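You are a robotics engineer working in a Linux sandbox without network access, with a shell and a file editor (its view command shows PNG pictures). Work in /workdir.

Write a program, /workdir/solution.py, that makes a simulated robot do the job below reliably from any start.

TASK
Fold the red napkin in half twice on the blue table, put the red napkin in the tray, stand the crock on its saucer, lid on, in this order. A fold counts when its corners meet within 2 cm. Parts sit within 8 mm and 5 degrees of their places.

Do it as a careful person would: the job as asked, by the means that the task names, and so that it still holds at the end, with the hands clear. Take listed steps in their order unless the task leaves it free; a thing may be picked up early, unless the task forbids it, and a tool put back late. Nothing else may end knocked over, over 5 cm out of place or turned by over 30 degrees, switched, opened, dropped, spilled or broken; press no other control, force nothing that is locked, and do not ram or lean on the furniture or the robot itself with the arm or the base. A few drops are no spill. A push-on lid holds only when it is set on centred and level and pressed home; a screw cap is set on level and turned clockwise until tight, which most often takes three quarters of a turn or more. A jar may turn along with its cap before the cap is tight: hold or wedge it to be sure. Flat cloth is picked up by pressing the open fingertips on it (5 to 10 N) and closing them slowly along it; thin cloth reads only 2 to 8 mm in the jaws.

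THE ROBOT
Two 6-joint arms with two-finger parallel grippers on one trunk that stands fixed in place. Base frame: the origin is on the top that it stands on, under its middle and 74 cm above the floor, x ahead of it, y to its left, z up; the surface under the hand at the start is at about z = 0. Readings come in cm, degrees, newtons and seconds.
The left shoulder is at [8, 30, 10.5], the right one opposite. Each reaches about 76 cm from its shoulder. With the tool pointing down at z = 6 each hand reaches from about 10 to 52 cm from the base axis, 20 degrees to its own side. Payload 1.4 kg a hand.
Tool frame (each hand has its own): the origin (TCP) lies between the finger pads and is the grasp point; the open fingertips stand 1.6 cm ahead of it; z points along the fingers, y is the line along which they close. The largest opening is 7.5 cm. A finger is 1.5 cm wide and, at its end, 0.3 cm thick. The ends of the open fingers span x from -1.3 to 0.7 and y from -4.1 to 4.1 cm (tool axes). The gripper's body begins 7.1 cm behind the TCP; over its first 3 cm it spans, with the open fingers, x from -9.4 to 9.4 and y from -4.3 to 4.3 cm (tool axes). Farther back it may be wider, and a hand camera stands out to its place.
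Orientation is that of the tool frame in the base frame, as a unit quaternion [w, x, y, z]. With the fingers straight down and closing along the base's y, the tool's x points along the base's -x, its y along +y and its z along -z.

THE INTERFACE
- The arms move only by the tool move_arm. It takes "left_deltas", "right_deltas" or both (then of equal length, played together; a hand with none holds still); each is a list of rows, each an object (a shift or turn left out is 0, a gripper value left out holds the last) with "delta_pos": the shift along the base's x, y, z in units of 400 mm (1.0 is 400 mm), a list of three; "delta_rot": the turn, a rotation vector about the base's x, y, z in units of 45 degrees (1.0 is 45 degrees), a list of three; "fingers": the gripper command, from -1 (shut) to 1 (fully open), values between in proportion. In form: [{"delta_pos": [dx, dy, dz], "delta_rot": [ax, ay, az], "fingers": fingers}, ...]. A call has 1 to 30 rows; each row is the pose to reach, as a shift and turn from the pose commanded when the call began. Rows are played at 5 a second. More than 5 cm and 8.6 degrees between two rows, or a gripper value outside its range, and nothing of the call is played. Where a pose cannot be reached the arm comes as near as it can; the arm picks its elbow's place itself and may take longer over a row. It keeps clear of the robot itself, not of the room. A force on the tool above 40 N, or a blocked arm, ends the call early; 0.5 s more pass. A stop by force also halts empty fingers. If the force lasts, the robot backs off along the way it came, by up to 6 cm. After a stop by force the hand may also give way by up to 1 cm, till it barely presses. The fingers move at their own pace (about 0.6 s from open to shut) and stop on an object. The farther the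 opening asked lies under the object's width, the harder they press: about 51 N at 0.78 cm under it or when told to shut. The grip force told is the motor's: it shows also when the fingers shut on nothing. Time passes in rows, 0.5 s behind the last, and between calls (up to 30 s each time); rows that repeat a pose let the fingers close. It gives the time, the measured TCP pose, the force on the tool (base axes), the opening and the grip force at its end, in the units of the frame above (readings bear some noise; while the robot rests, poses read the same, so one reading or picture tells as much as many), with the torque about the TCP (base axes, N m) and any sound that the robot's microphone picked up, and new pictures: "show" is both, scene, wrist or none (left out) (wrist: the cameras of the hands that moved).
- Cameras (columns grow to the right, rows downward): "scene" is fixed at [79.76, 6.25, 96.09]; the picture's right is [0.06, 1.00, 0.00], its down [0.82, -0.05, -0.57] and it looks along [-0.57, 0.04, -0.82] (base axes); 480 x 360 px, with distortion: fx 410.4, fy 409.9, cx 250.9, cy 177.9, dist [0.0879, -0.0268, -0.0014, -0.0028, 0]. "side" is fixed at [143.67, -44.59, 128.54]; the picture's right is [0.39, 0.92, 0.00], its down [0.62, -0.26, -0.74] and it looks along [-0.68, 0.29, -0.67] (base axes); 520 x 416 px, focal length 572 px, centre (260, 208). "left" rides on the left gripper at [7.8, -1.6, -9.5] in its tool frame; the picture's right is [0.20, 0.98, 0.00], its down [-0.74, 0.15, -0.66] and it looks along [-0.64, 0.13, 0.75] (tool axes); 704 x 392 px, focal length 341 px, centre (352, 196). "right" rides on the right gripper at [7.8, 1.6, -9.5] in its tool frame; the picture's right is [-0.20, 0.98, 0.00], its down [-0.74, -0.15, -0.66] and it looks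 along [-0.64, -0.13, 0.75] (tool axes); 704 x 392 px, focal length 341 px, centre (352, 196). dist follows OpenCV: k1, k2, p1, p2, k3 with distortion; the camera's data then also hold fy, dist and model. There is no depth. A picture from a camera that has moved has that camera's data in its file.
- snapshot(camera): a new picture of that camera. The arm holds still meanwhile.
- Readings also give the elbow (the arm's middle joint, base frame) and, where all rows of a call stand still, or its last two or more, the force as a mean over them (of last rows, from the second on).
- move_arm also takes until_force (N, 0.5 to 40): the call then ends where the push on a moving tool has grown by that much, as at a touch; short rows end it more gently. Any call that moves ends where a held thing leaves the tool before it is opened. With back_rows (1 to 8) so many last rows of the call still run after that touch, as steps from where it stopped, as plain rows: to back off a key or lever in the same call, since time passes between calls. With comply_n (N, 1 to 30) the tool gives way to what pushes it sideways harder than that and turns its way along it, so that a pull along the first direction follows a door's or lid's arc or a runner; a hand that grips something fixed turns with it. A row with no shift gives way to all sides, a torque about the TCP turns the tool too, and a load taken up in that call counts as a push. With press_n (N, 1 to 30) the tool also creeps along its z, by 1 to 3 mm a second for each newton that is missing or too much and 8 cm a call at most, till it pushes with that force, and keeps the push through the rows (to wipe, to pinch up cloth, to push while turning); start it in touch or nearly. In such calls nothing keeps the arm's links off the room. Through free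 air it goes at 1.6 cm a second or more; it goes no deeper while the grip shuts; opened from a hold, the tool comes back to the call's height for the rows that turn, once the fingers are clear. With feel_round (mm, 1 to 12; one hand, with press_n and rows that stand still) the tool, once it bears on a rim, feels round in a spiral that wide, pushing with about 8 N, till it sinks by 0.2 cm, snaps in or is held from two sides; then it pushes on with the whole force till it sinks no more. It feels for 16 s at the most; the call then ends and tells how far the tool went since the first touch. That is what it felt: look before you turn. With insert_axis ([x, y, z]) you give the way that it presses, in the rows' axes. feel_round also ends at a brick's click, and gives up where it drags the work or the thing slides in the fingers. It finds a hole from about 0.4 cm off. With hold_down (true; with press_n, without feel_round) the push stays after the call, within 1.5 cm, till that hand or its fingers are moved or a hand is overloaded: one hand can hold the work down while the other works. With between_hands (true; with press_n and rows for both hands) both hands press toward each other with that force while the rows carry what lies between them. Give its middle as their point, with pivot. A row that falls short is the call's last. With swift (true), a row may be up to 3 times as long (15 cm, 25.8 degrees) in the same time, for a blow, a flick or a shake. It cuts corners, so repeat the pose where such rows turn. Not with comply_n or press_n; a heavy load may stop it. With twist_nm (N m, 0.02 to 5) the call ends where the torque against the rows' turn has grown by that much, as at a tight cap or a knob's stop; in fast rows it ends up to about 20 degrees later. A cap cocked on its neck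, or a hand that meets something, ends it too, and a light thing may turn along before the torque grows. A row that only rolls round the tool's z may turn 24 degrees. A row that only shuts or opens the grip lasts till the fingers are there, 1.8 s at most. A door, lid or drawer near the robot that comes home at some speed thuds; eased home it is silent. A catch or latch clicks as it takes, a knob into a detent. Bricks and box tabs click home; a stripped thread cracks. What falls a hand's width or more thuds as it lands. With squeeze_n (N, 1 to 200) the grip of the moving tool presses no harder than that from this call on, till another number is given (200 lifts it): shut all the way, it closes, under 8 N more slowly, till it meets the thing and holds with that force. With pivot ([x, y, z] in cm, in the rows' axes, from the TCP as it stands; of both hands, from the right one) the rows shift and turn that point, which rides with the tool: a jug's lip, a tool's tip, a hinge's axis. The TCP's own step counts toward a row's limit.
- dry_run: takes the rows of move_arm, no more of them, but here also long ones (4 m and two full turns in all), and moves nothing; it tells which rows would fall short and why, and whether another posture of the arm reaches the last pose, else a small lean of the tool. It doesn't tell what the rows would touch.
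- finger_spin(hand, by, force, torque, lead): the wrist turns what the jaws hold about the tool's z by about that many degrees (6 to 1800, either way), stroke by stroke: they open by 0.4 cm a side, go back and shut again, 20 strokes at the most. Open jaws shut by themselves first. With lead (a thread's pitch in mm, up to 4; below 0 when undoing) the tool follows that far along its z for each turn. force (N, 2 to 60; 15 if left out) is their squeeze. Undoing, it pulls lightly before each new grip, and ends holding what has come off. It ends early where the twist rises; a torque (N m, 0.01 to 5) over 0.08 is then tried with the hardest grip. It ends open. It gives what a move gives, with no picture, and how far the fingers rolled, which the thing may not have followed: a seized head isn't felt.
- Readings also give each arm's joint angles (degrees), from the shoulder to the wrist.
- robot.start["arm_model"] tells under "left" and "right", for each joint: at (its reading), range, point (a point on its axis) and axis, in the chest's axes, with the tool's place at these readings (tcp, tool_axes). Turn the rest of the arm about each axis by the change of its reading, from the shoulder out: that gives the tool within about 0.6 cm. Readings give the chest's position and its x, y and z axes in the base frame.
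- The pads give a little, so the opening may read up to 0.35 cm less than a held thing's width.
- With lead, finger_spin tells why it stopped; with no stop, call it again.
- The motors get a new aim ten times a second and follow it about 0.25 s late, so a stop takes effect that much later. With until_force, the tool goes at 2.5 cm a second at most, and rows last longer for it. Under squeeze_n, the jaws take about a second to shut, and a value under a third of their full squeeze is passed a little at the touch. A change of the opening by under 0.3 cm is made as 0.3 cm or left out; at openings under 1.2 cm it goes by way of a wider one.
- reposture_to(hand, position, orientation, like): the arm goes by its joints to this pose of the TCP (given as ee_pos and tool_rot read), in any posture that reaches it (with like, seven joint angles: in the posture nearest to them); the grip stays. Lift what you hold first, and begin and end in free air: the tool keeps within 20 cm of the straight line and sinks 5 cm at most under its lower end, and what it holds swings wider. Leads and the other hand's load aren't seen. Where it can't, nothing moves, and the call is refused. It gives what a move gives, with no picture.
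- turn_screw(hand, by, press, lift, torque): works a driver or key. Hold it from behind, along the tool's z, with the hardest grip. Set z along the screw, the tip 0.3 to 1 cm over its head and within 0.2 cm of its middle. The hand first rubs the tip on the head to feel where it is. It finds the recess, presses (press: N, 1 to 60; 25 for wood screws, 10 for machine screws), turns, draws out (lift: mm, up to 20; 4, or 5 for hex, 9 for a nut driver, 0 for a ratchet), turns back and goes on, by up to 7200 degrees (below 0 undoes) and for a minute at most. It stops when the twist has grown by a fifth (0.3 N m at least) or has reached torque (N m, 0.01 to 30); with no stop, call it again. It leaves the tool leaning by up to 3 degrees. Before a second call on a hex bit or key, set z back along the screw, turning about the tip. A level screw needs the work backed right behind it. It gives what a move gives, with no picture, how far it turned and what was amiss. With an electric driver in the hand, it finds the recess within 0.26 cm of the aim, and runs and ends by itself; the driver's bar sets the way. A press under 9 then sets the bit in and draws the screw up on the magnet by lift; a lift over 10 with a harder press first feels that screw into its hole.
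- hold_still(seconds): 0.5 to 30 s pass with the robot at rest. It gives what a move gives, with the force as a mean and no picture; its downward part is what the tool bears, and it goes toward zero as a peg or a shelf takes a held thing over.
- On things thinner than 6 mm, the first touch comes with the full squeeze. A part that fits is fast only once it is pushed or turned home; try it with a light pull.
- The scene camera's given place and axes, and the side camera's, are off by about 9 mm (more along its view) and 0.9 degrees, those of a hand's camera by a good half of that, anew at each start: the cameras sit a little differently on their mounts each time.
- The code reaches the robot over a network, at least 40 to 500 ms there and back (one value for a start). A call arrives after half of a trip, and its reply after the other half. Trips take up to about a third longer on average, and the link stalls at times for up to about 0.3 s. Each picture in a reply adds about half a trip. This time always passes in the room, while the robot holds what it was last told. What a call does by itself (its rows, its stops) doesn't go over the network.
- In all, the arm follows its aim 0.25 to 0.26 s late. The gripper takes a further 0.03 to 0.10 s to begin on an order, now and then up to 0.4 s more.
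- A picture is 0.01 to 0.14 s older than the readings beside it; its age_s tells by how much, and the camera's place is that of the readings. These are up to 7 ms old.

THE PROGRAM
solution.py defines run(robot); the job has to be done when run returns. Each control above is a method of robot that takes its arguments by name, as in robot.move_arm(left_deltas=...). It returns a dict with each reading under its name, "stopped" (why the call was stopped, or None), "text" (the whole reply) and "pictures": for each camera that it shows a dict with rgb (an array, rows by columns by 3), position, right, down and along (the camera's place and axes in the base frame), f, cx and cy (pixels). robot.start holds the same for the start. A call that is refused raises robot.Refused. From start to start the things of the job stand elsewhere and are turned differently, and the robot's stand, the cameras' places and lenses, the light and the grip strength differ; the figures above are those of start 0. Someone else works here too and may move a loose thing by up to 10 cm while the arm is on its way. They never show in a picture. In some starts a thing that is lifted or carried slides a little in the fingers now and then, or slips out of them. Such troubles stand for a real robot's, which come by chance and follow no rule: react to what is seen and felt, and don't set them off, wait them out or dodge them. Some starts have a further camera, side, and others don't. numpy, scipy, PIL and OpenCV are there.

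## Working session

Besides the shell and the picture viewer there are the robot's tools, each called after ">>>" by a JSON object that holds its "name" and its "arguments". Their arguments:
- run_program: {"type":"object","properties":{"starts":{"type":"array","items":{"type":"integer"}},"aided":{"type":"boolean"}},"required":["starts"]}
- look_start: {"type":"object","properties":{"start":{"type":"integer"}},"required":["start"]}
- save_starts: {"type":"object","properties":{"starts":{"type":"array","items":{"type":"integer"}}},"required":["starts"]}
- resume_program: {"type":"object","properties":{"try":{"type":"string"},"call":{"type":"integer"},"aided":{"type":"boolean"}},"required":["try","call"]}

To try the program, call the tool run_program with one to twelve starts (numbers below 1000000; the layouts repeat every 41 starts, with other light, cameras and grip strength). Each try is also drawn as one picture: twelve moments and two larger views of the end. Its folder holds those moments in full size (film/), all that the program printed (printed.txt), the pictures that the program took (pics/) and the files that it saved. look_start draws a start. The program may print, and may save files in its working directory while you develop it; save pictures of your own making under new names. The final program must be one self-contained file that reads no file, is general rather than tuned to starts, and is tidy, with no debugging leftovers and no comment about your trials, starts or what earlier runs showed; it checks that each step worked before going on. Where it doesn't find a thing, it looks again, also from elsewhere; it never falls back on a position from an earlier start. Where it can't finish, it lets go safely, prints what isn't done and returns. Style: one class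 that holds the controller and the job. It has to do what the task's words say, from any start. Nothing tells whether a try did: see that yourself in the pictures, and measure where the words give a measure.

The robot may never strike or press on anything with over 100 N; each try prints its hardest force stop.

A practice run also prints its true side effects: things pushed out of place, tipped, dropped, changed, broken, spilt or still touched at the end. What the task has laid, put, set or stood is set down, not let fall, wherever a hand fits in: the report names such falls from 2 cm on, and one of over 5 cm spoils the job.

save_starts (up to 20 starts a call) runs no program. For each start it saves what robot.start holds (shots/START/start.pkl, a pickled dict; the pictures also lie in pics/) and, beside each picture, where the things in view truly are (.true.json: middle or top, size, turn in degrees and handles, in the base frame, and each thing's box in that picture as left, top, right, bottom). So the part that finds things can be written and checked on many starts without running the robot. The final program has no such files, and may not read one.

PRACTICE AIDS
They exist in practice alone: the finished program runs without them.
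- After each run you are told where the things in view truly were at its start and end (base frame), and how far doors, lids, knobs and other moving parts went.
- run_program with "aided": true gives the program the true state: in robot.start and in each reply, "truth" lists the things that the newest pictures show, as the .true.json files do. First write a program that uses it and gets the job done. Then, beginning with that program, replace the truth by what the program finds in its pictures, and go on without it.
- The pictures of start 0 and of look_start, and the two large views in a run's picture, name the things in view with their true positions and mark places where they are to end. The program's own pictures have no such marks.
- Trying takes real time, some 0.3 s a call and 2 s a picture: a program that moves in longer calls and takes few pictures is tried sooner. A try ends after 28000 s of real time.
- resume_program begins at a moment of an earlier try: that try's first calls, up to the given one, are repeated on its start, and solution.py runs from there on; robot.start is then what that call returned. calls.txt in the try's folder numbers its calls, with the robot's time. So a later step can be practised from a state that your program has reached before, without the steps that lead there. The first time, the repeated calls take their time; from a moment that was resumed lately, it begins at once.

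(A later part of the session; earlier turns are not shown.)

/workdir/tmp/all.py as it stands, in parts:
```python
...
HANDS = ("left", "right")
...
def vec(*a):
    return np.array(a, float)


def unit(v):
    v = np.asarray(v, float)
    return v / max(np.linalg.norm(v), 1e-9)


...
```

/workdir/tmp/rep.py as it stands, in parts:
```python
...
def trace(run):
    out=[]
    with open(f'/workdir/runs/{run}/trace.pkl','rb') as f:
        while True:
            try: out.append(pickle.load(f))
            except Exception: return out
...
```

```bash
cd /workdir; cat tmp/rep.py; cat tmp/f1.py; cat tmp/top.py; cat tmp/maps.py; cat tmp/pic.py
```

```text
import json,glob,pickle,sys,os
open('/workdir/tmp/all.py','w').write(''.join(open(_f).read() for _f in sorted(glob.glob('/workdir/dev/p[0-9]*.py')))); exec(compile(open('/workdir/tmp/all.py').read(),'/workdir/tmp/all.py','exec'))
np.set_printoptions(precision=2,suppress=True,linewidth=200)
NAMES = {"saucer": "saucer", "lid": "crock lid", "crock": "soup crock", "tray": "tray", "napkin": "red napkin"}
def things(s):
    T={}
    for f in glob.glob(f'/workdir/shots/{s}/pics/*.true.json') or glob.glob(f'/workdir/shots/{s%41}/pics/*.true.json'):
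        for t in json.load(open(f))['things']: T[t['name']]=t
    return T
class FakeRobot:
    def __init__(s,start): s.start=start
def trace(run):
    out=[]
    with open(f'/workdir/runs/{run}/trace.pkl','rb') as f:
        while True:
            try: out.append(pickle.load(f))
            except Exception: return out
def replay(run,calls=None,fresh=False):
    """job, views as they were (or with zero errors when fresh)"""
    tr=[t for t in trace(run) if t[0]=='view']; j=Job(FakeRobot(tr[0][4])); V=[]
    files={n:iter(sorted(glob.glob(f'/workdir/runs/{run}/pics/*_{n}.png'),key=lambda f:int(f.split('/')[-1].split('_')[0]))) for n in ('left','right','scene','side')}
    for _,call,name,pic,state,errors,places,truth in tr:
        f=next(files[name])
        if calls is not None and call not in calls: continue
        j.state=state
        if not fresh: j.errors=errors; j.places=places
        v=j.view(name,dict(pic,rgb=cv2.imread(f)[...,::-1].copy())); v['call']=call; v['truth']=truth; v['places']=places; V.append(v)
    return j,V
def montage(ims,cols,scale=1,out='/workdir/tmp/m.png'):
    ims=[cv2.resize(i,None,fx=scale,fy=scale,interpolation=cv2.INTER_AREA if scale<1 else cv2.INTER_CUBIC) for i in ims]
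    H=max(i.shape[0] for i in ims);W=max(i.shape[1] for i in ims); M=np.zeros((-(-len(ims)//cols)*H,cols*W,3),np.uint8)
    for k,i in enumerate(ims): M[k//cols*H:k//cols*H+i.shape[0],k%cols*W:k%cols*W+i.shape[1]]=i if i.ndim==3 else i[...,None]
    cv2.imwrite(out,M[...,::-1])
import sys,re
exec(open('/workdir/tmp/rep.py').read())
np.set_printoptions(precision=1,suppress=True,linewidth=220,floatmode='fixed',sign=' ')
R=sys.argv[1]; want=int(sys.argv[2])
for d in sorted(glob.glob(f'/workdir/runs/{R}_*')):
    run=d.split('/')[-1]; L=open(d+'/log.txt').read().split('\n'); T=trace(run)
    C={}
    for t in T:
        if t[0]=='move':
            for x in t[3].get('truth') or []:
                if x['name']=='red napkin': C[t[1]]=np.array(x['own_corners'])
        if t[0]=='view' and 'red napkin' in t[7]: C[t[1]]=np.array(t[7]['red napkin']['own_corners'])
    at=lambda n:C[max(k for k in C if k<=n)]
    num=lambda l:int(l[1:].split()[0])
    for i,l in enumerate(L):
        if f' OVER {want}' not in l: continue
        var=[x for x in L[:i] if 'variant' in x][-1].split('variant')[1]
        i0=max(k for k in range(i) if '> fold_' in L[k]); C0=at(num(L[i0]))
        ends=np.array(eval(l.split('ends')[1].split('true')[0]))
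        tips={h:np.array(eval(v)) for h,v in eval('{'+l.split('{')[1].split('}')[0]+'}').items()}
        w=eval(l.split(' w ')[1])
        rel=[x for x in L[i:] if 'RELEASE' in x]
        if not rel: continue
        rt={h:np.array(eval(v)) for h,v in eval('{'+rel[0].split('{')[1].split('}')[0]+'}').items()}
        lies=[num(x) for x in L[i:] if 'PAIRS lies' in x][:2]
        pins={h:[x for x in L[:i] if f'pinch {h}' in x][-1] for h in tips}
        aim={h:np.array(eval('['+pins[h].split(' [')[1].split(']')[0]+']')) for h in tips}
        lat=unit(ends[0]-ends[1]); way=vec(lat[1],-lat[0])
        if way@(ends.mean(0)-np.mean([t[:2] for t in tips.values()],0))<0: way=-way
        o=np.argsort(C0[:,:2]@way); C1,Ch,Ca,Cb=at(num(l)+1),at(num(rel[0])),at(lies[0]),at(lies[1])
        if want==2:
            tops=sorted(o[:2],key=lambda k:-C0[k,:2]@lat); bots=sorted(o[2:],key=lambda k:-C0[k,:2]@lat)
            for n,h in enumerate(HANDS):
                B=np.array([way,lat*(1,-1)[n]]); f=lambda v:B@v[:2]; t,b=tops[n],bots[n]
                print(run[9:],var[:9],h[0],'w',w[n],'aim-c',f(aim[h]-C0[t,:2]),'tip-c',f(tips[h]-C0[t]),'| bot0-end',f(C0[b,:2]-ends[n]),'drift',f(Ch[b]-C0[b]),'| rel-bot',f(rt[h]-Ch[b]),'flap %.1f'%np.linalg.norm(Ch[t]-rt[h]),'top-rel',f(Ca[t]-rt[h]),'z%.1f'%Ca[t,2],'iron t',f(Cb[t]-Ca[t]),'b',f(Cb[b]-Ca[b]),'E',f(Cb[t]-Cb[b]),'%.1f'%(Cb[t,2]-Cb[b,2]))
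        else:
            h=list(tips)[0]; B=np.array([way,lat]); f=lambda v:B@v[:2]
            print(run[9:],var[:9],h[0],'w',w,'ends len %.1f'%np.linalg.norm(ends[0]-ends[1]),'rel-endmid',f(rt[h][:2]-ends.mean(0)),'tip-endmid',f(tips[h][:2]-ends.mean(0)))
            for t in o[:2]: print('    top',t,'c-aim',f(C0[t,:2]-aim[h]),'z',C0[t,2],'held c-rel',f(Ch[t]-rt[h]),'z',Ch[t,2],'lies c-rel',f(Ca[t]-rt[h]),'z',Ca[t,2],'ironed',f(Cb[t]-rt[h]),'z',Cb[t,2])
            for t in o[2:]: print('    bot',t,'c-end',f(C0[t,:2]-ends[0]),'z',C0[t,2],'drift',f(Ch[t]-C0[t]),'lies c-rel',f(Ca[t]-rt[h]),'z',Ca[t,2],'ironed',f(Cb[t]-rt[h]),'z',Cb[t,2])
import sys
exec(open('/workdir/tmp/rep.py').read())
# top.py PX COLS run:from:to ... : every hand picture in the range, rectified onto the table round the napkin
S=int(sys.argv[1]); ims=[]
for arg in sys.argv[3:]:
    run,a,b,*w=arg.split(':'); j,V=replay(run,range(int(a),int(b)+1)); W=float(w[0]) if w else 44
    for v in V:
        if v['name'] not in HANDS: continue
        C=np.array(v['truth']['red napkin']['own_corners']); m=(C.max(0)+C.min(0))[:2]/2 if W>30 else np.array(v['truth']['red napkin']['centre'][:2])
        g=(S/2-np.indices((S,S)).transpose(1,2,0))*W/S+m
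        uv,d=project(v,np.dstack([g,np.full((S,S),.3)]))
        im=cv2.remap(v['rgb'],uv[...,0].astype(np.float32),uv[...,1].astype(np.float32),cv2.INTER_CUBIC)
        for i,c in enumerate(C):
            p=v['at']+(c-v['at'])*(v['at'][2]-.3)/(v['at'][2]-c[2])
            cv2.circle(im,tuple(np.round(S/2-(p[:2]-m)[::-1]*S/W).astype(int).tolist()),3,[(255,255,0),(0,255,0),(0,255,255),(255,0,255)][i],-1)
        cv2.putText(im,f"{run[9:]}:{v['call']} z "+' '.join(f'{c[2]:.1f}' for c in C),(3,14),0,.45,(255,255,0)); ims.append(im)
montage(ims,int(sys.argv[2]))
import sys
exec(open('/workdir/tmp/rep.py').read())
# maps.py RUN SIZE MAXCOLS starts...
run=sys.argv[1]; S=int(sys.argv[2]); M=int(sys.argv[3]); rows=[]
for s in sys.argv[4:]:
    s,*rng=s.split(':'); T=trace(f'{run}_start{s}'); Z=[t[2] for t in T if t[0]=='zone']; ims=[]
    for t in T:
        if t[0]!='shape' or rng and not int(rng[0])<=t[1]<=int(rng[1]): continue
        sh=Shape(*t[2]); mid=Z[0]['middle'][:2] if Z else sh.cells.mean(0)
        if np.linalg.norm(sh.cells.mean(0)-mid)>22: mid=sh.cells.mean(0)
        im=np.full((S,S,3),40,np.uint8); k=S/52; px=lambda p:np.round(S/2-(np.array(p)[...,:2]-mid)[...,::-1]*k).astype(np.int32)
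        P=px(sh.cells).clip(0,S-1); im[P[:,1],P[:,0]]=(200,90,60); im=cv2.morphologyEx(im,cv2.MORPH_CLOSE,np.ones((2,2),np.uint8))
        if t[3]:
            for i,c in enumerate(t[3]['own_corners']): cv2.circle(im,tuple(px(c).tolist()),3,[(255,255,0),(0,255,0),(0,255,255),(255,255,255)][i],-1 if c[2]<0.35 else 1)
        cv2.putText(im,f"{s}:{t[1]}"+(f" {t[3]['lies_open']}" if t[3] else ''),(2,11),0,.38,(255,255,255)); im[0]=90; im[:,0]=90; ims.append(im)
    for i in range(0,len(ims),M): rows.append(ims[i:i+M])
n=max(len(r) for r in rows)
cv2.imwrite('/workdir/tmp/m.png',np.vstack([np.hstack(r+[np.zeros((S,S,3),np.uint8)]*(n-len(r))) for r in rows])[...,::-1])
import sys
exec(open('/workdir/tmp/rep.py').read())
# pic.py cols scale run:call,call ...
ims=[]
for arg in sys.argv[3:]:
    run,calls=arg.split(':'); calls=[int(c) for c in calls.split(',')]
    tr=[t for t in trace(run) if t[0]=='view']
    files={n:iter(sorted(glob.glob(f'/workdir/runs/{run}/pics/*_{n}.png'),key=lambda f:int(f.split('/')[-1].split('_')[0]))) for n in ('left','right','scene','side')}
    for t in tr:
        f=next(files[t[2]])
        if t[1] in calls:
            im=cv2.imread(f)[...,::-1].copy(); cv2.putText(im,f'{run[9:]}:{t[1]} {t[2]}',(5,22),0,.7,(255,255,0),2); ims.append(im)
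montage(ims,int(sys.argv[1]),float(sys.argv[2]))
```

```bash
cd /workdir; cat > tmp/f2.py <<'E'
import sys,re
exec(open('/workdir/tmp/rep.py').read())
np.set_printoptions(precision=1,suppress=True,linewidth=220,floatmode='fixed',sign=' ')
R=sys.argv[1]; want=int(sys.argv[2])
for d in sorted(glob.glob(f'/workdir/runs/{R}_*')):
    run=d.split('/')[-1]; E=[t for t in trace(run) if t[0]=='ev']
    for i,e in enumerate(E):
        if e[2]!='over' or len(e[3]['spots'])!=(2 if want==1 else 1): continue
        o=e[3]; nxt=lambda tag,n=0:([x[3] for x in E[i:] if x[2]==tag]+[None]*3)[n]
        pre=[x[3] for x in E[:i] if x[2] in ('flat','lies')][-1]; C0=pre['C']; rel=nxt('release'); now=nxt('now'); la=nxt('lies'); lb=nxt('lies',1)
        if la is None: continue
        if want==1:
            lb=nxt('lies',2) if nxt('lies',2) and nxt('lies',2)['length']>20 else lb
        if lb is None: lb=la
        ends=o['ends']; lat=unit(ends[0]-ends[1]); way=vec(lat[1],-lat[0])
        if way@(ends.mean(0)-o['starts'].mean(0))<0: way=-way
        k=np.argsort(C0[:,:2]@way); C1,Ch,Ca,Cb=o['C'],rel['C'],la['C'],lb['C']
        if want==1:
            tops=sorted(k[:2],key=lambda k:-C0[k,:2]@lat); bots=sorted(k[2:],key=lambda k:-C0[k,:2]@lat)
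            for n,h in enumerate(HANDS):
                B=np.array([way,lat*(1,-1)[n]]); f=lambda v:B@v[:2]; t,b=tops[n],bots[n]; rt=rel['tips'][h]
                print(run[9:],e[1],o['variant'],h[0],'w%.2f'%o['w'][h],'st-c',f(o['starts'][n]-C0[t,:2]),'z%.1f'%C0[t,2],'spot-c',f(o['spots'][h]-C0[t]),'|end-c',f(ends[n]-C0[b,:2]),'drift',f(Ch[b]-C0[b]),'now-c',f(now['now'][n]-Ch[b,:2]),'|rel-bot',f(rt-Ch[b]),'z%.1f'%rt[2],'flap %.1f'%np.linalg.norm(Ch[t]-rt),'top-rel',f(Ca[t]-rt),'z%.1f'%Ca[t,2],'Ea',f(Ca[t]-Ca[b]),'Eb',f(Cb[t]-Cb[b]),'%.1f'%(Cb[t,2]-Cb[b,2]))
        else:
            h=list(o['spots'])[0]; B=np.array([way,lat]); f=lambda v:B@v[:2]; rt=rel['tips'][h]
            print(run[9:],e[1],o['variant'],h[0],'w',o['w'][h],'ends len %.1f'%np.linalg.norm(ends[0]-ends[1]),'spot-startmid',f(o['spots'][h][:2]-o['starts'].mean(0)),'rel-nowmid',f(rt[:2]-now['now'].mean(0)),'now-ends',f(now['now'][0]-ends[0]))
            for t in k[:2]: print('    top',t,'c-start',f(C0[t,:2]-o['starts'][0]),'z %.1f'%C0[t,2],'held c-rel',f(Ch[t]-rt),'z %.1f'%Ch[t,2],'lies c-now',f(Ca[t,:2]-now['now'][0]),'z %.1f'%Ca[t,2],'ironed',f(Cb[t,:2]-now['now'][0]),'z %.1f'%Cb[t,2])
            for t in k[2:]: print('    bot',t,'c-end',f(C0[t,:2]-ends[0]),'z %.1f'%C0[t,2],'drift',f(Ch[t]-C0[t]),'lies c-now',f(Ca[t,:2]-now['now'][0]),'z %.1f'%Ca[t,2],'ironed',f(Cb[t,:2]-now['now'][0]),'z %.1f'%Cb[t,2])
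E
python3 tmp/f2.py 018 1; python3 tmp/f2.py 018 2
```

```text
206 165 (5.2, 2.3) l w0.17 st-c [-1.1  0.8] z1.3 spot-c [ 2.1 -2.4] |end-c [-0.3  0.8] drift [-0.6  0.2] now-c [-0.4  0.7] |rel-bot [-4.1 -2.6] z2.1 flap 2.0 top-rel [ 2.7  2.3] z0.3 Ea [-1.4 -0.3] Eb [-1.4 -0.2] 0.0
206 165 (5.2, 2.3) r w0.17 st-c [ 0.1  0.4] z0.5 spot-c [ 2.9 -2.6] |end-c [ 0.6  0.4] drift [-0.2 -0.1] now-c [ 0.5  0.4] |rel-bot [-3.0 -2.4] z2.3 flap 2.6 top-rel [ 2.1  2.0] z0.8 Ea [-1.0 -0.6] Eb [-1.0 -0.5] 0.8
345 176 (4.0, 2.3) l w0.17 st-c [-0.6  0.5] z0.7 spot-c [ 1.9 -2.1] |end-c [-0.5  0.2] drift [-0.4  0.2] now-c [-0.5  0.1] |rel-bot [-3.5 -2.4] z2.1 flap 0.5 top-rel [ 1.3  1.4] z1.2 Ea [-2.2 -1.0] Eb [-1.8 -0.2] 0.6
345 176 (4.0, 2.3) r w0.19 st-c [-0.2  0.6] z0.1 spot-c [ 2.6 -2.0] |end-c [ 0.9  0.2] drift [-0.2  0.3] now-c [ 0.8  0.1] |rel-bot [-2.6 -2.6] z2.2 flap 0.4 top-rel [ 2.0  1.7] z1.7 Ea [-0.8 -0.9] Eb [-0.1 -0.3] 1.2
372 377 (5.2, 3.2) l w0.17 st-c [-0.5  0.8] z0.7 spot-c [ 2.8 -2.5] |end-c [-0.3  1.1] drift [-0.3 -0.4] now-c [-0.3  1.2] |rel-bot [-4.5 -2.2] z3.1 flap 2.4 top-rel [ 3.6  2.4] z1.0 Ea [-0.9  0.1] Eb [-0.8  0.3] 0.2
372 377 (5.2, 3.2) r w0.19 st-c [-0.5  0.5] z0.8 spot-c [ 2.6 -2.9] |end-c [-0.2 -0.3] drift [-0.2  0.3] now-c [-0.3 -0.3] |rel-bot [-4.6 -3.6] z2.7 flap 1.3 top-rel [ 2.2  1.8] z1.6 Ea [-2.4 -1.8] Eb [-2.7 -1.0] 0.7
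439 160 (4.0, 3.2) l w0.21 st-c [-0.2  0.4] z0.1 spot-c [ 2.3 -2.4] |end-c [-0.2  0.3] drift [ 0.0  0.2] now-c [-0.4  0.2] |rel-bot [-3.8 -2.6] z3.3 flap 0.4 top-rel [ 1.4  1.3] z1.3 Ea [-2.5 -1.2] Eb [-1.6  0.1] 1.5
439 160 (4.0, 3.2) r w0.19 st-c [-0.2  0.4] z0.6 spot-c [ 2.2 -1.6] |end-c [ 0.3  0.3] drift [ 0.2 -0.1] now-c [ 0.1  0.4] |rel-bot [-3.2 -1.6] z3.1 flap 0.3 top-rel [ 3.1  1.5] z0.8 Ea [-0.3 -0.2] Eb [-0.3  0.1] 0.6
439 395 (5.2, 2.3) l w0.19 st-c [-0.5  0.6] z0.8 spot-c [ 3.4 -3.3] |end-c [-0.1  0.9] drift [-0.7  0.9] now-c [-0.2  0.8] |rel-bot [-4.0 -3.7] z3.4 flap 1.2 top-rel [ 1.3  2.3] z1.2 Ea [-2.7 -1.4] Eb [-3.2 -0.6] 1.0
439 395 (5.2, 2.3) r w0.17 st-c [-0.5  1.4] z1.5 spot-c [ 2.9 -1.9] |end-c [ 0.3  0.5] drift [-0.4 -0.5] now-c [ 0.2  0.5] |rel-bot [-3.8 -2.8] z2.2 flap 1.5 top-rel [ 3.0  2.0] z0.7 Ea [-0.9 -0.8] Eb [-0.5 -0.7] -0.5
494 372 (4.0, 2.3) l w0.16 st-c [-0.7  0.9] z0.9 spot-c [ 2.9 -2.2] |end-c [ 0.6  1.4] drift [-0.6  0.7] now-c [ 0.5  1.3] |rel-bot [-3.7 -2.0] z2.4 flap 0.3 top-rel [ 1.6  1.6] z2.0 Ea [-2.2 -0.5] Eb [-2.0 -0.7] 1.9
494 372 (4.0, 2.3) r w0.16 st-c [-0.6  0.3] z0.7 spot-c [ 2.2 -2.4] |end-c [-0.1 -0.3] drift [-0.4 -0.2] now-c [-0.1 -0.4] |rel-bot [-3.6 -3.1] z2.4 flap 2.1 top-rel [ 2.3  2.3] z0.7 Ea [-1.3 -0.8] Eb [-1.5 -0.3] 0.6
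540 200 (5.2, 2.3) l w0.18 st-c [ 0.0  0.4] z0.1 spot-c [ 2.8 -2.6] |end-c [ 0.3  0.7] drift [-0.5 -0.1] now-c [-0.0  0.6] |rel-bot [-3.7 -2.3] z2.3 flap 0.4 top-rel [ 0.7  0.9] z1.2 Ea [-3.0 -1.4] Eb [-3.2 -1.7] 0.8
540 200 (5.2, 2.3) r w0.16 st-c [-0.6  0.1] z0.9 spot-c [ 2.6 -3.1] |end-c [ 0.3  0.7] drift [-1.2  0.2] now-c [ 0.4  0.6] |rel-bot [-3.5 -2.7] z2.2 flap 2.1 top-rel [ 2.1  2.4] z0.4 Ea [-1.4 -0.3] Eb [-1.5 -0.3] -0.7
660 155 (4.0, 2.3) l w0.17 st-c [-0.6  0.8] z1.5 spot-c [ 2.2 -1.5] |end-c [-0.1  0.5] drift [-2.5  0.0] now-c [-3.0 -4.1] |rel-bot [-6.6 -6.3] z2.3 flap 2.3 top-rel [ 3.9  1.5] z0.1 Ea [-2.7 -4.8] Eb [-2.7 -4.8] -0.1
660 155 (4.0, 2.3) r w0.17 st-c [-0.2 -0.1] z0.1 spot-c [ 2.3 -2.3] |end-c [ 0.8  0.4] drift [ 2.1  0.2] now-c [-6.7  4.9] |rel-bot [-9.5  2.6] z1.3 flap 0.4 top-rel [ 0.9  1.1] z0.5 Ea [-8.6  3.7] Eb [-8.6  3.7] -0.2
206 222 (5.2, 2.5999999999999996) r w 0.3 ends len 17.0 spot-startmid [ 4.4 -0.5] rel-nowmid [-4.4  0.8] now-ends [-0.1 -0.1]
    top 2 c-start [ 0.0 -0.1] z 0.1 held c-rel [-0.7  6.5] z 2.2 lies c-now [-4.5 -1.0] z 0.8 ironed [-3.9 -0.8] z 0.3
    top 3 c-start [ 0.5 -1.1] z 0.9 held c-rel [-1.7  5.6] z 3.7 lies c-now [-0.6 -1.4] z 1.4 ironed [-0.6 -1.3] z 0.7
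    bot 0 c-end [-0.6 -1.4] z 0.3 drift [ 0.5 -0.5] lies c-now [-0.1 -1.8] z 0.3 ironed [-0.4 -1.7] z 0.3
    bot 1 c-end [-0.4 -0.0] z 0.3 drift [-0.0 -0.2] lies c-now [-0.3 -0.1] z 0.3 ironed [-0.6 -0.0] z 0.2
345 228 (4.0, 2.5999999999999996) r w 0.28 ends len 16.4 spot-startmid [ 4.4 -0.5] rel-nowmid [-4.5  0.6] now-ends [-0.4 -0.5]
    top 1 c-start [ 0.0  0.2] z 0.1 held c-rel [-0.3  7.0] z 2.7 lies c-now [-1.5 -0.6] z 1.7 ironed [-1.1 -0.2] z 1.4
    top 0 c-start [ 0.3  0.0] z 1.3 held c-rel [-0.4  7.7] z 4.0 lies c-now [ 0.2  0.1] z 0.6 ironed [ 0.3  0.2] z 0.5
    bot 3 c-end [-0.5 -1.0] z 0.9 drift [ 0.0 -0.4] lies c-now [-0.1 -0.9] z 0.8 ironed [ 0.1 -0.8] z 0.6
    bot 2 c-end [ 0.1  0.7] z 0.3 drift [-0.2 -0.5] lies c-now [ 0.3  0.8] z 0.1 ironed [ 0.3  0.8] z 0.1
372 435 (5.2, 3.5) l w 0.42 ends len 15.5 spot-startmid [ 4.3 -0.5] rel-nowmid [-4.3 -0.1] now-ends [-0.5 -0.2]
    top 0 c-start [-0.2  0.3] z 0.1 held c-rel [-3.2  7.1] z 3.3 lies c-now [ 0.3 -0.5] z 1.2 ironed [ 0.2 -0.5] z 0.3
    top 1 c-start [ 1.2 -2.2] z 0.8 held c-rel [-0.4  5.5] z 5.3 lies c-now [-0.3 -2.6] z 1.0 ironed [ 0.1 -2.4] z 0.8
    bot 3 c-end [-0.5  0.6] z 0.1 drift [-0.3 -0.2] lies c-now [-0.3  0.5] z 0.1 ironed [-0.4  0.3] z 0.1
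    bot 2 c-end [-0.1 -0.1] z 0.3 drift [-0.4 -0.3] lies c-now [-0.1 -0.2] z 0.2 ironed [-0.0 -0.4] z 0.2
439 214 (4.0, 3.5) r w 0.82 ends len 16.4 spot-startmid [ 4.6 -0.5] rel-nowmid [-4.6  0.6] now-ends [-0.1 -0.1]
    top 2 c-start [ 0.0 -0.3] z 0.7 held c-rel [-2.2  6.6] z 5.3 lies c-now [-0.0 -0.3] z 1.2 ironed [-0.5  0.4] z 0.7
    top 1 c-start [ 0.2 -0.0] z 0.1 held c-rel [-3.9 -0.7] z 0.5 lies c-now [-8.8 -8.5] z 0.3 ironed [-9.0 -8.2] z 0.3
    bot 3 c-end [-0.7 -1.7] z 1.6 drift [ 0.0 -0.2] lies c-now [-0.3 -1.7] z 1.3 ironed [-0.6 -0.6] z 0.7
    bot 0 c-end [-0.4 -0.1] z 0.1 drift [-0.0 -0.1] lies c-now [-0.3 -0.2] z 0.2 ironed [-0.8  0.4] z 0.2
439 457 (5.2, 2.5999999999999996) r w 0.42 ends len 16.4 spot-startmid [ 4.3 -0.6] rel-nowmid [-4.2  0.1] now-ends [ 0.4 -0.1]
    top 3 c-start [ 0.5 -0.5] z 1.1 held c-rel [-1.7  7.2] z 4.3 lies c-now [-0.6 -0.6] z 0.8 ironed [-1.6  0.1] z 0.4
    top 2 c-start [ 1.0 -1.2] z 0.6 held c-rel [-1.4  6.6] z 3.8 lies c-now [-0.2 -1.2] z 0.8 ironed [-1.0 -0.7] z 0.7
    bot 1 c-end [-1.9 -2.8] z 1.1 drift [ 0.7 -0.3] lies c-now [-1.8 -3.4] z 0.3 ironed [-2.5 -3.0] z 0.3
    bot 0 c-end [-0.3 -0.0] z 0.1 drift [ 0.5 -0.1] lies c-now [-0.2 -0.1] z 0.1 ironed [-1.1  0.4] z 0.1
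494 428 (4.0, 2.5999999999999996) l w 0.4 ends len 16.2 spot-startmid [ 4.7 -0.4] rel-nowmid [-4.7  0.0] now-ends [ 0.6 -0.2]
    top 0 c-start [ 0.0 -0.3] z 0.1 held c-rel [-2.2  7.5] z 2.8 lies c-now [-2.2 -0.5] z 2.9 ironed [-1.7 -0.4] z 1.8
    top 1 c-start [ 0.5 -1.8] z 0.7 held c-rel [-1.6  5.7] z 4.2 lies c-now [-0.9 -1.7] z 1.3 ironed [-1.0 -1.9] z 0.8
    bot 2 c-end [-1.6 -2.3] z 2.0 drift [ 0.9 -0.1] lies c-now [-1.2 -1.3] z 1.9 ironed [-1.1 -0.9] z 1.3
    bot 3 c-end [-1.1 -0.2] z 0.1 drift [ 0.7 -0.3] lies c-now [-0.8 -0.2] z 0.1 ironed [-0.8 -0.5] z 0.1
540 258 (5.2, 2.5999999999999996) l w 0.39 ends len 15.8 spot-startmid [ 4.4 -0.1] rel-nowmid [-4.5 -0.1] now-ends [-0.5 -0.0]
    top 3 c-start [ 0.4 -0.4] z 1.1 held c-rel [-0.8  7.5] z 4.3 lies c-now [-0.7 -1.2] z 0.5 ironed [-1.0 -1.2] z 0.2
    top 0 c-start [ 0.5 -1.9] z 0.4 held c-rel [-1.3  6.0] z 3.8 lies c-now [-0.4 -2.5] z 1.8 ironed [-0.6 -2.7] z 1.4
    bot 1 c-end [-2.1 -3.2] z 1.0 drift [-0.3 -0.2] lies c-now [-1.8 -3.3] z 0.4 ironed [-2.3 -3.7] z 0.2
    bot 2 c-end [-0.0 -0.3] z 0.2 drift [-0.3 -0.1] lies c-now [ 0.2 -0.3] z 0.1 ironed [-0.0 -0.5] z 0.1
```

```bash
cd /workdir; rm -f tmp/m.png; python3 tmp/top.py 380 4 018_start540:189:192 018_start540:212:217 018_start345:162:167 018_start345:188:192 018_start439:148:152 018_start439:172:177; grep -n -A28 "variant" runs/018_start540/log.txt | cut -c1-230 | head -40
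```

```text
66:[192 267s] variant 5.2 2.3 None
67-[192 267s] > fold_once [[52.2, 33.4], [20.9, 34.5], [20.3, 2.8], [51.8, 1.6]] {r:([21.7, 4.1] [0.7, 0.7]) l:([21.9, 33.3] [0.7, -0.7])}
68-[194 270s]  > take_side {r:([21.7, 4.1] [0.7, 0.7]) l:([21.9, 33.3] [0.7, -0.7])}
69-[200 280s]   pinch right [21.7, 4.1] at [23.56  5.93  0.45] op 5.2 y [-0.7, -0.7, -0.0] z [0.0, 0.0, -1.0] w 0.16 corner 0 at 1.7
70-[200 280s]   pinch left [21.9, 33.3] at [23.7  31.49  0.14] op 5.2 y [-0.7, 0.7, -0.0] z [-0.0, -0.1, -1.0] w 0.18 corner 1 at 0.5
71-[200 280s]  < take_side {r:[23.6, 5.9, 0.4] l:[23.7, 31.5, 0.1]}
72-[200 280s]  > drawn view [[52.2, 33.4], [51.8, 1.6]]
73-[201 280s]  < drawn [[51.3, 33.2], [50.6, 1.5]]
74-[202 283s]  > drawn view [[52.2, 33.4], [51.8, 1.6]]
75-[203 283s]  < drawn [[51.4, 33.2], [50.7, 1.5]]
76-[205 286s]  let_go {'left': '[47.7, 30.3, 2.3]', 'right': '[46.9, 4.8, 2.2]'}
77-[205 286s]     nap held [[46.1, 3.4, 3.6], [47.9, 30.6, 2.5], [51.4, 32.6, 0.2], [50.3, 2.1, 1.1]] 0.51 4.0 sides 27.3 30.5 | 4.6 5.1 diag 29.9 28.6
78-[217 302s]  map area 507 box [[51.7, 33.2], [36.2, 35.3], [34.6, 2.5], [50.7, 1.8]] sides [15.65 32.83 16.08 31.38] blunt [0.53 0.77 0.5  0.72] ragged 0.44
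79-[217 302s]     nap  [[48.9, 2.4, 0.4], [48.4, 31.2, 1.2], [51.4, 32.6, 0.3], [50.3, 2.1, 1.1]] 0.51 1.6 sides 28.8 30.5 | 3.4 1.6 diag 30.3 29.2
80-[217 302s]  LIES (3.4, 30.5)
81-[217 302s]  NEAT no (3.4, 30.5)
82-[217 302s] < fold_once [[51.7, 33.2], [36.2, 35.3], [34.6, 2.5], [50.7, 1.8]]
83-[217 302s] FOLD1 (3.4, 30.5)
84-[217 302s] > fold_again [[51.7, 33.2], [36.2, 35.3], [34.6, 2.5], [50.7, 1.8]]
85-[217 302s]  > shove [[51.7, 33.2], [36.2, 35.3], [34.6, 2.5], [50.7, 1.8]] [-14.1, -1.6]
86-[224 314s]  < shove [-14.1, -1.6]
87-[231 322s]  map area 499 box [[41.2, 30.5], [25.4, 32.4], [22.9, 0.4], [38.9, -0.3]] sides [15.83 32.1  16.   30.87] blunt [0.55 0.4  0.62 0.44] ragged 0.46
88-[231 322s]     nap  [[37.6, 0.5, 0.4], [37.6, 29.0, 1.3], [40.7, 30.4, 0.3], [39.1, 0.2, 1.1]] 0.51 1.6 sides 28.5 30.3 | 3.5 1.7 diag 30.1 28.8
89-[231 322s]  LIES (3.5, 30.3)
90-[231 322s]  > smooth [[41.2, 30.5], [25.4, 32.4], [22.9, 0.4], [38.9, -0.3]] (0 3)
91-[249 346s]  map area 501 box [[40.9, 30.5], [25.2, 32.4], [23.0, 0.7], [39.4, -0.2]] sides [15.79 31.76 16.45 30.72] blunt [0.54 0.57 0.82 0.72] ragged 0.43
92-[249 346s]     nap  [[37.6, 0.5, 0.4], [37.4, 28.8, 1.0], [40.6, 30.5, 0.2], [39.1, 0.2, 1.1]] 0.51 1.6 sides 28.3 30.4 | 3.7 1.7 diag 30.2 28.7
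93-[249 346s]  LIES (3.7, 30.4)
94-[258 359s]  pinch left [31.3, 1.8] at [31.61  4.59  0.1 ] op 6.0 y [0.1, 1.0, 0.0] z [0.0, 0.0, -1.0] w 0.39 corner 0 at 5.5
```

View /workdir/tmp/m.png

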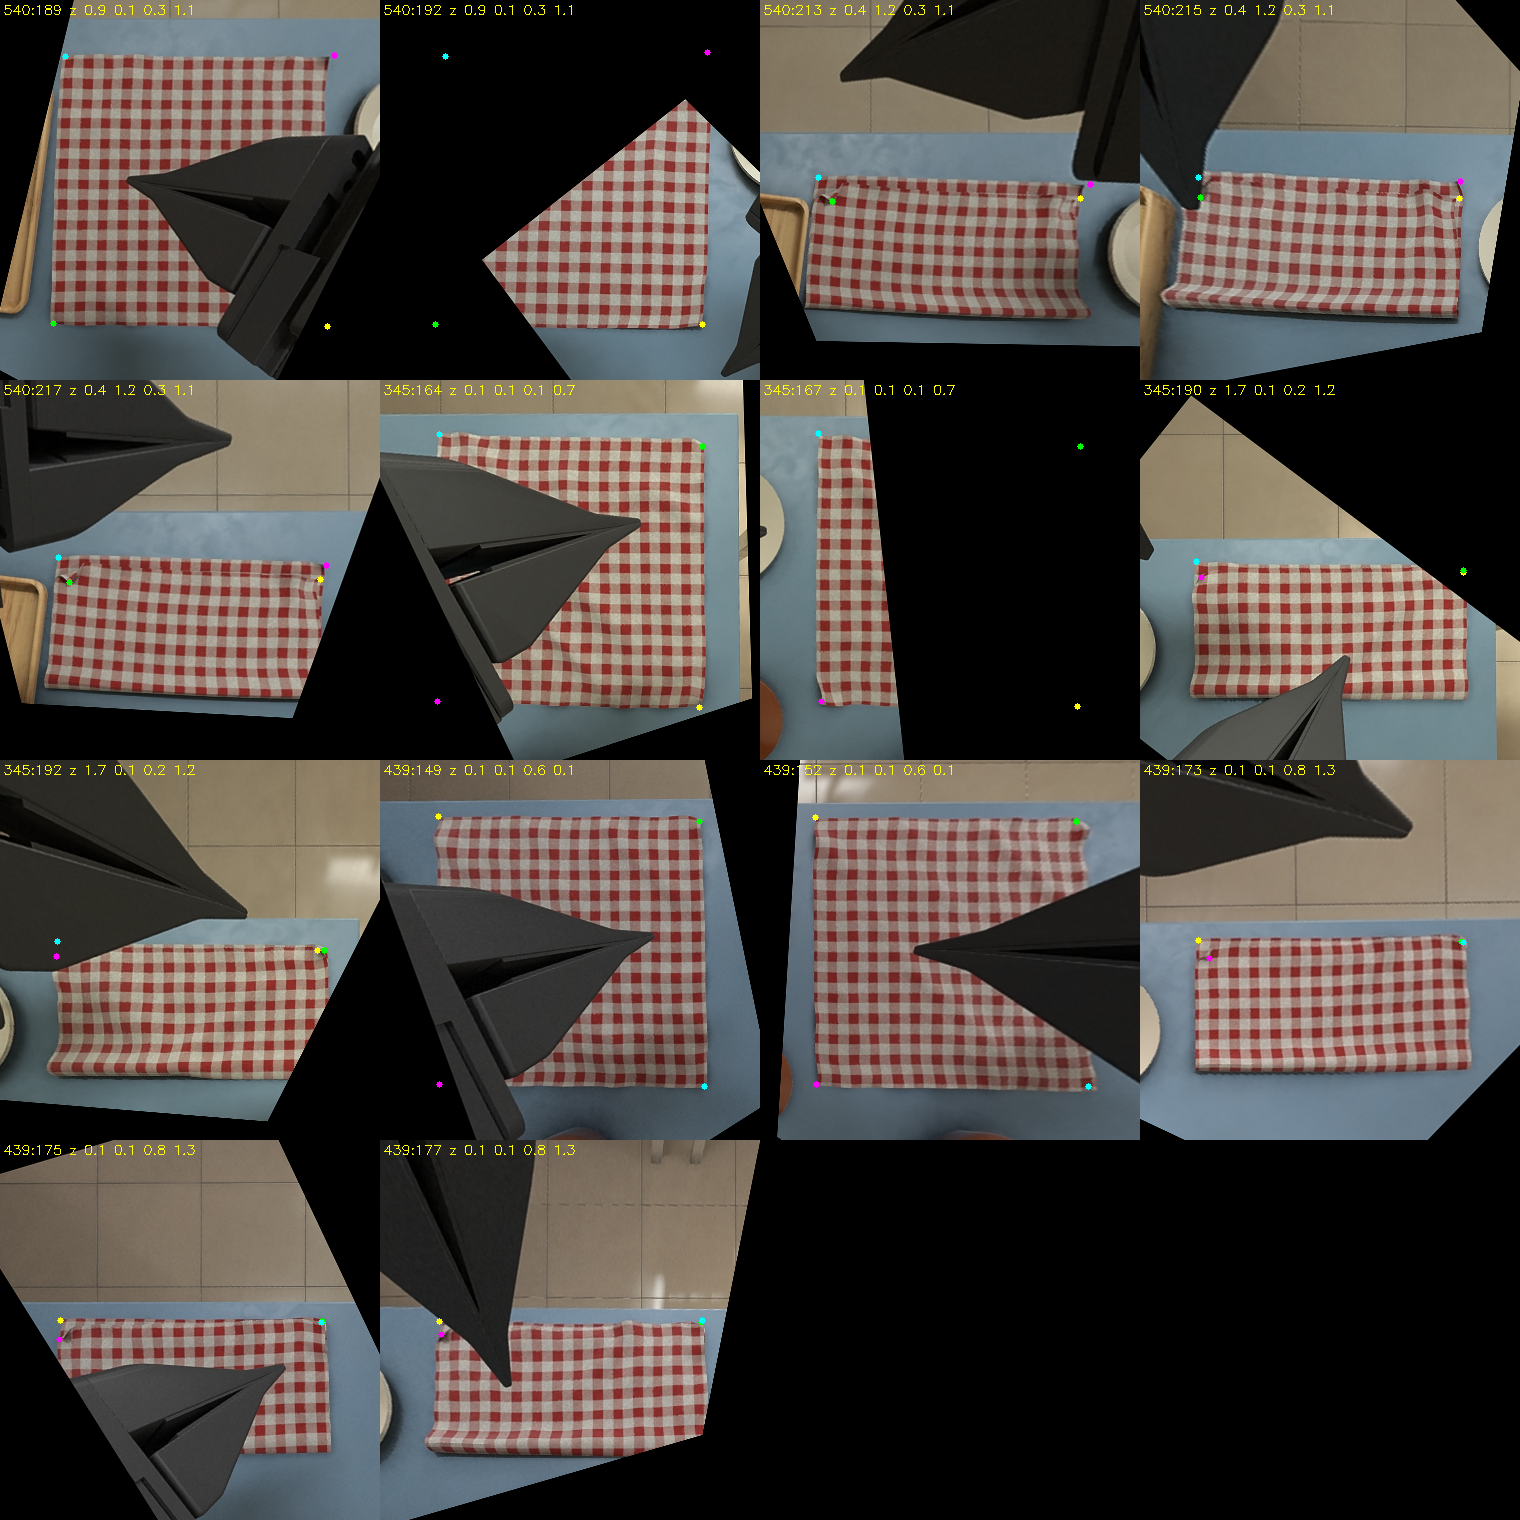

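```bash
cd /workdir; cat tmp/mkres.py; cat tmp/ed.py; rm -f tmp/m.png; python3 tmp/top.py 300 5 018_start345:251:254:26 018_start345:281:284:26 018_start206:246:249:26 018_start206:280:283:26 018_start494:449:452:26 018_start494:477:480:26 018_start372:459:462:26 018_start540:282:285:26 018_start540:310:313:26 018_start439:241:244:26; ls runs/018_start345 | head; sed -n 1,5p runs/018_start345/calls.txt | cut -c1-200
```

```text
"""mkres.py run:call ... -> dev/res.py with what the program knew at those moments"""
import sys,re,base64,zlib
exec(open('/workdir/tmp/rep.py').read())
out={}
for k,arg in enumerate(sys.argv[1:]):
    run,call=arg.split(':'); call=int(call); T=trace(run)
    v=[t for t in T if t[0]=='view' and t[1]<=call][-1]; m=[t for t in T if t[0]=='move' and t[1]==call][0]
    z=[t for t in T if t[0]=='zone' and t[1]<=call]
    if z: zone=z[-1][2]
    else:
        l=[l for l in open(f'/workdir/runs/{run}/log.txt') if ' zone ' in l][0]; g=re.search(r'zone \[(.*)\] ([-\d.]+) (\w+)',l)
        zone=dict(middle=vec(*map(float,g[1].split())),axes=turn(UP,float(g[2])),near=g[3],far=OTHER[g[3]])
    L=lambda d:{k:(x.tolist() if hasattr(x,'tolist') else x) for k,x in d.items()}
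    top=zone.pop('top',None)
    out[(round(m[3]['time'],1),round(m[3]['left_ee_pos'][0]))]=dict(k=k,name=arg,errors=L(v[5]),places=L(v[6]),aim=L(m[2]),zone=L(zone),top=None if top is None else base64.b64encode(zlib.compress(top.tobytes())).decode())
open('/workdir/dev/res.py','w').write('\nRESUME = '+repr(out)+'\n')
def edit(p, pairs):
    p='/workdir/'+p; s=open(p).read()
    for a,b in pairs:
        assert s.count(a)==1,(p,a,s.count(a))
        s=s.replace(a,b)
    open(p,'w').write(s)
def between(p,a,b,new):
    p='/workdir/'+p; s=open(p).read(); i=s.index(a); k=s.index(b,i) if b else len(s)
    open(p,'w').write(s[:i]+new+s[k:])
calls.txt
film
film.png
log.txt
pics
printed.txt
solution.py
trace.pkl
1 1.3 s move_arm
2 3.5 s move_arm
3 3.6 s snapshot
4 3.8 s snapshot
5 7.5 s move_arm
```

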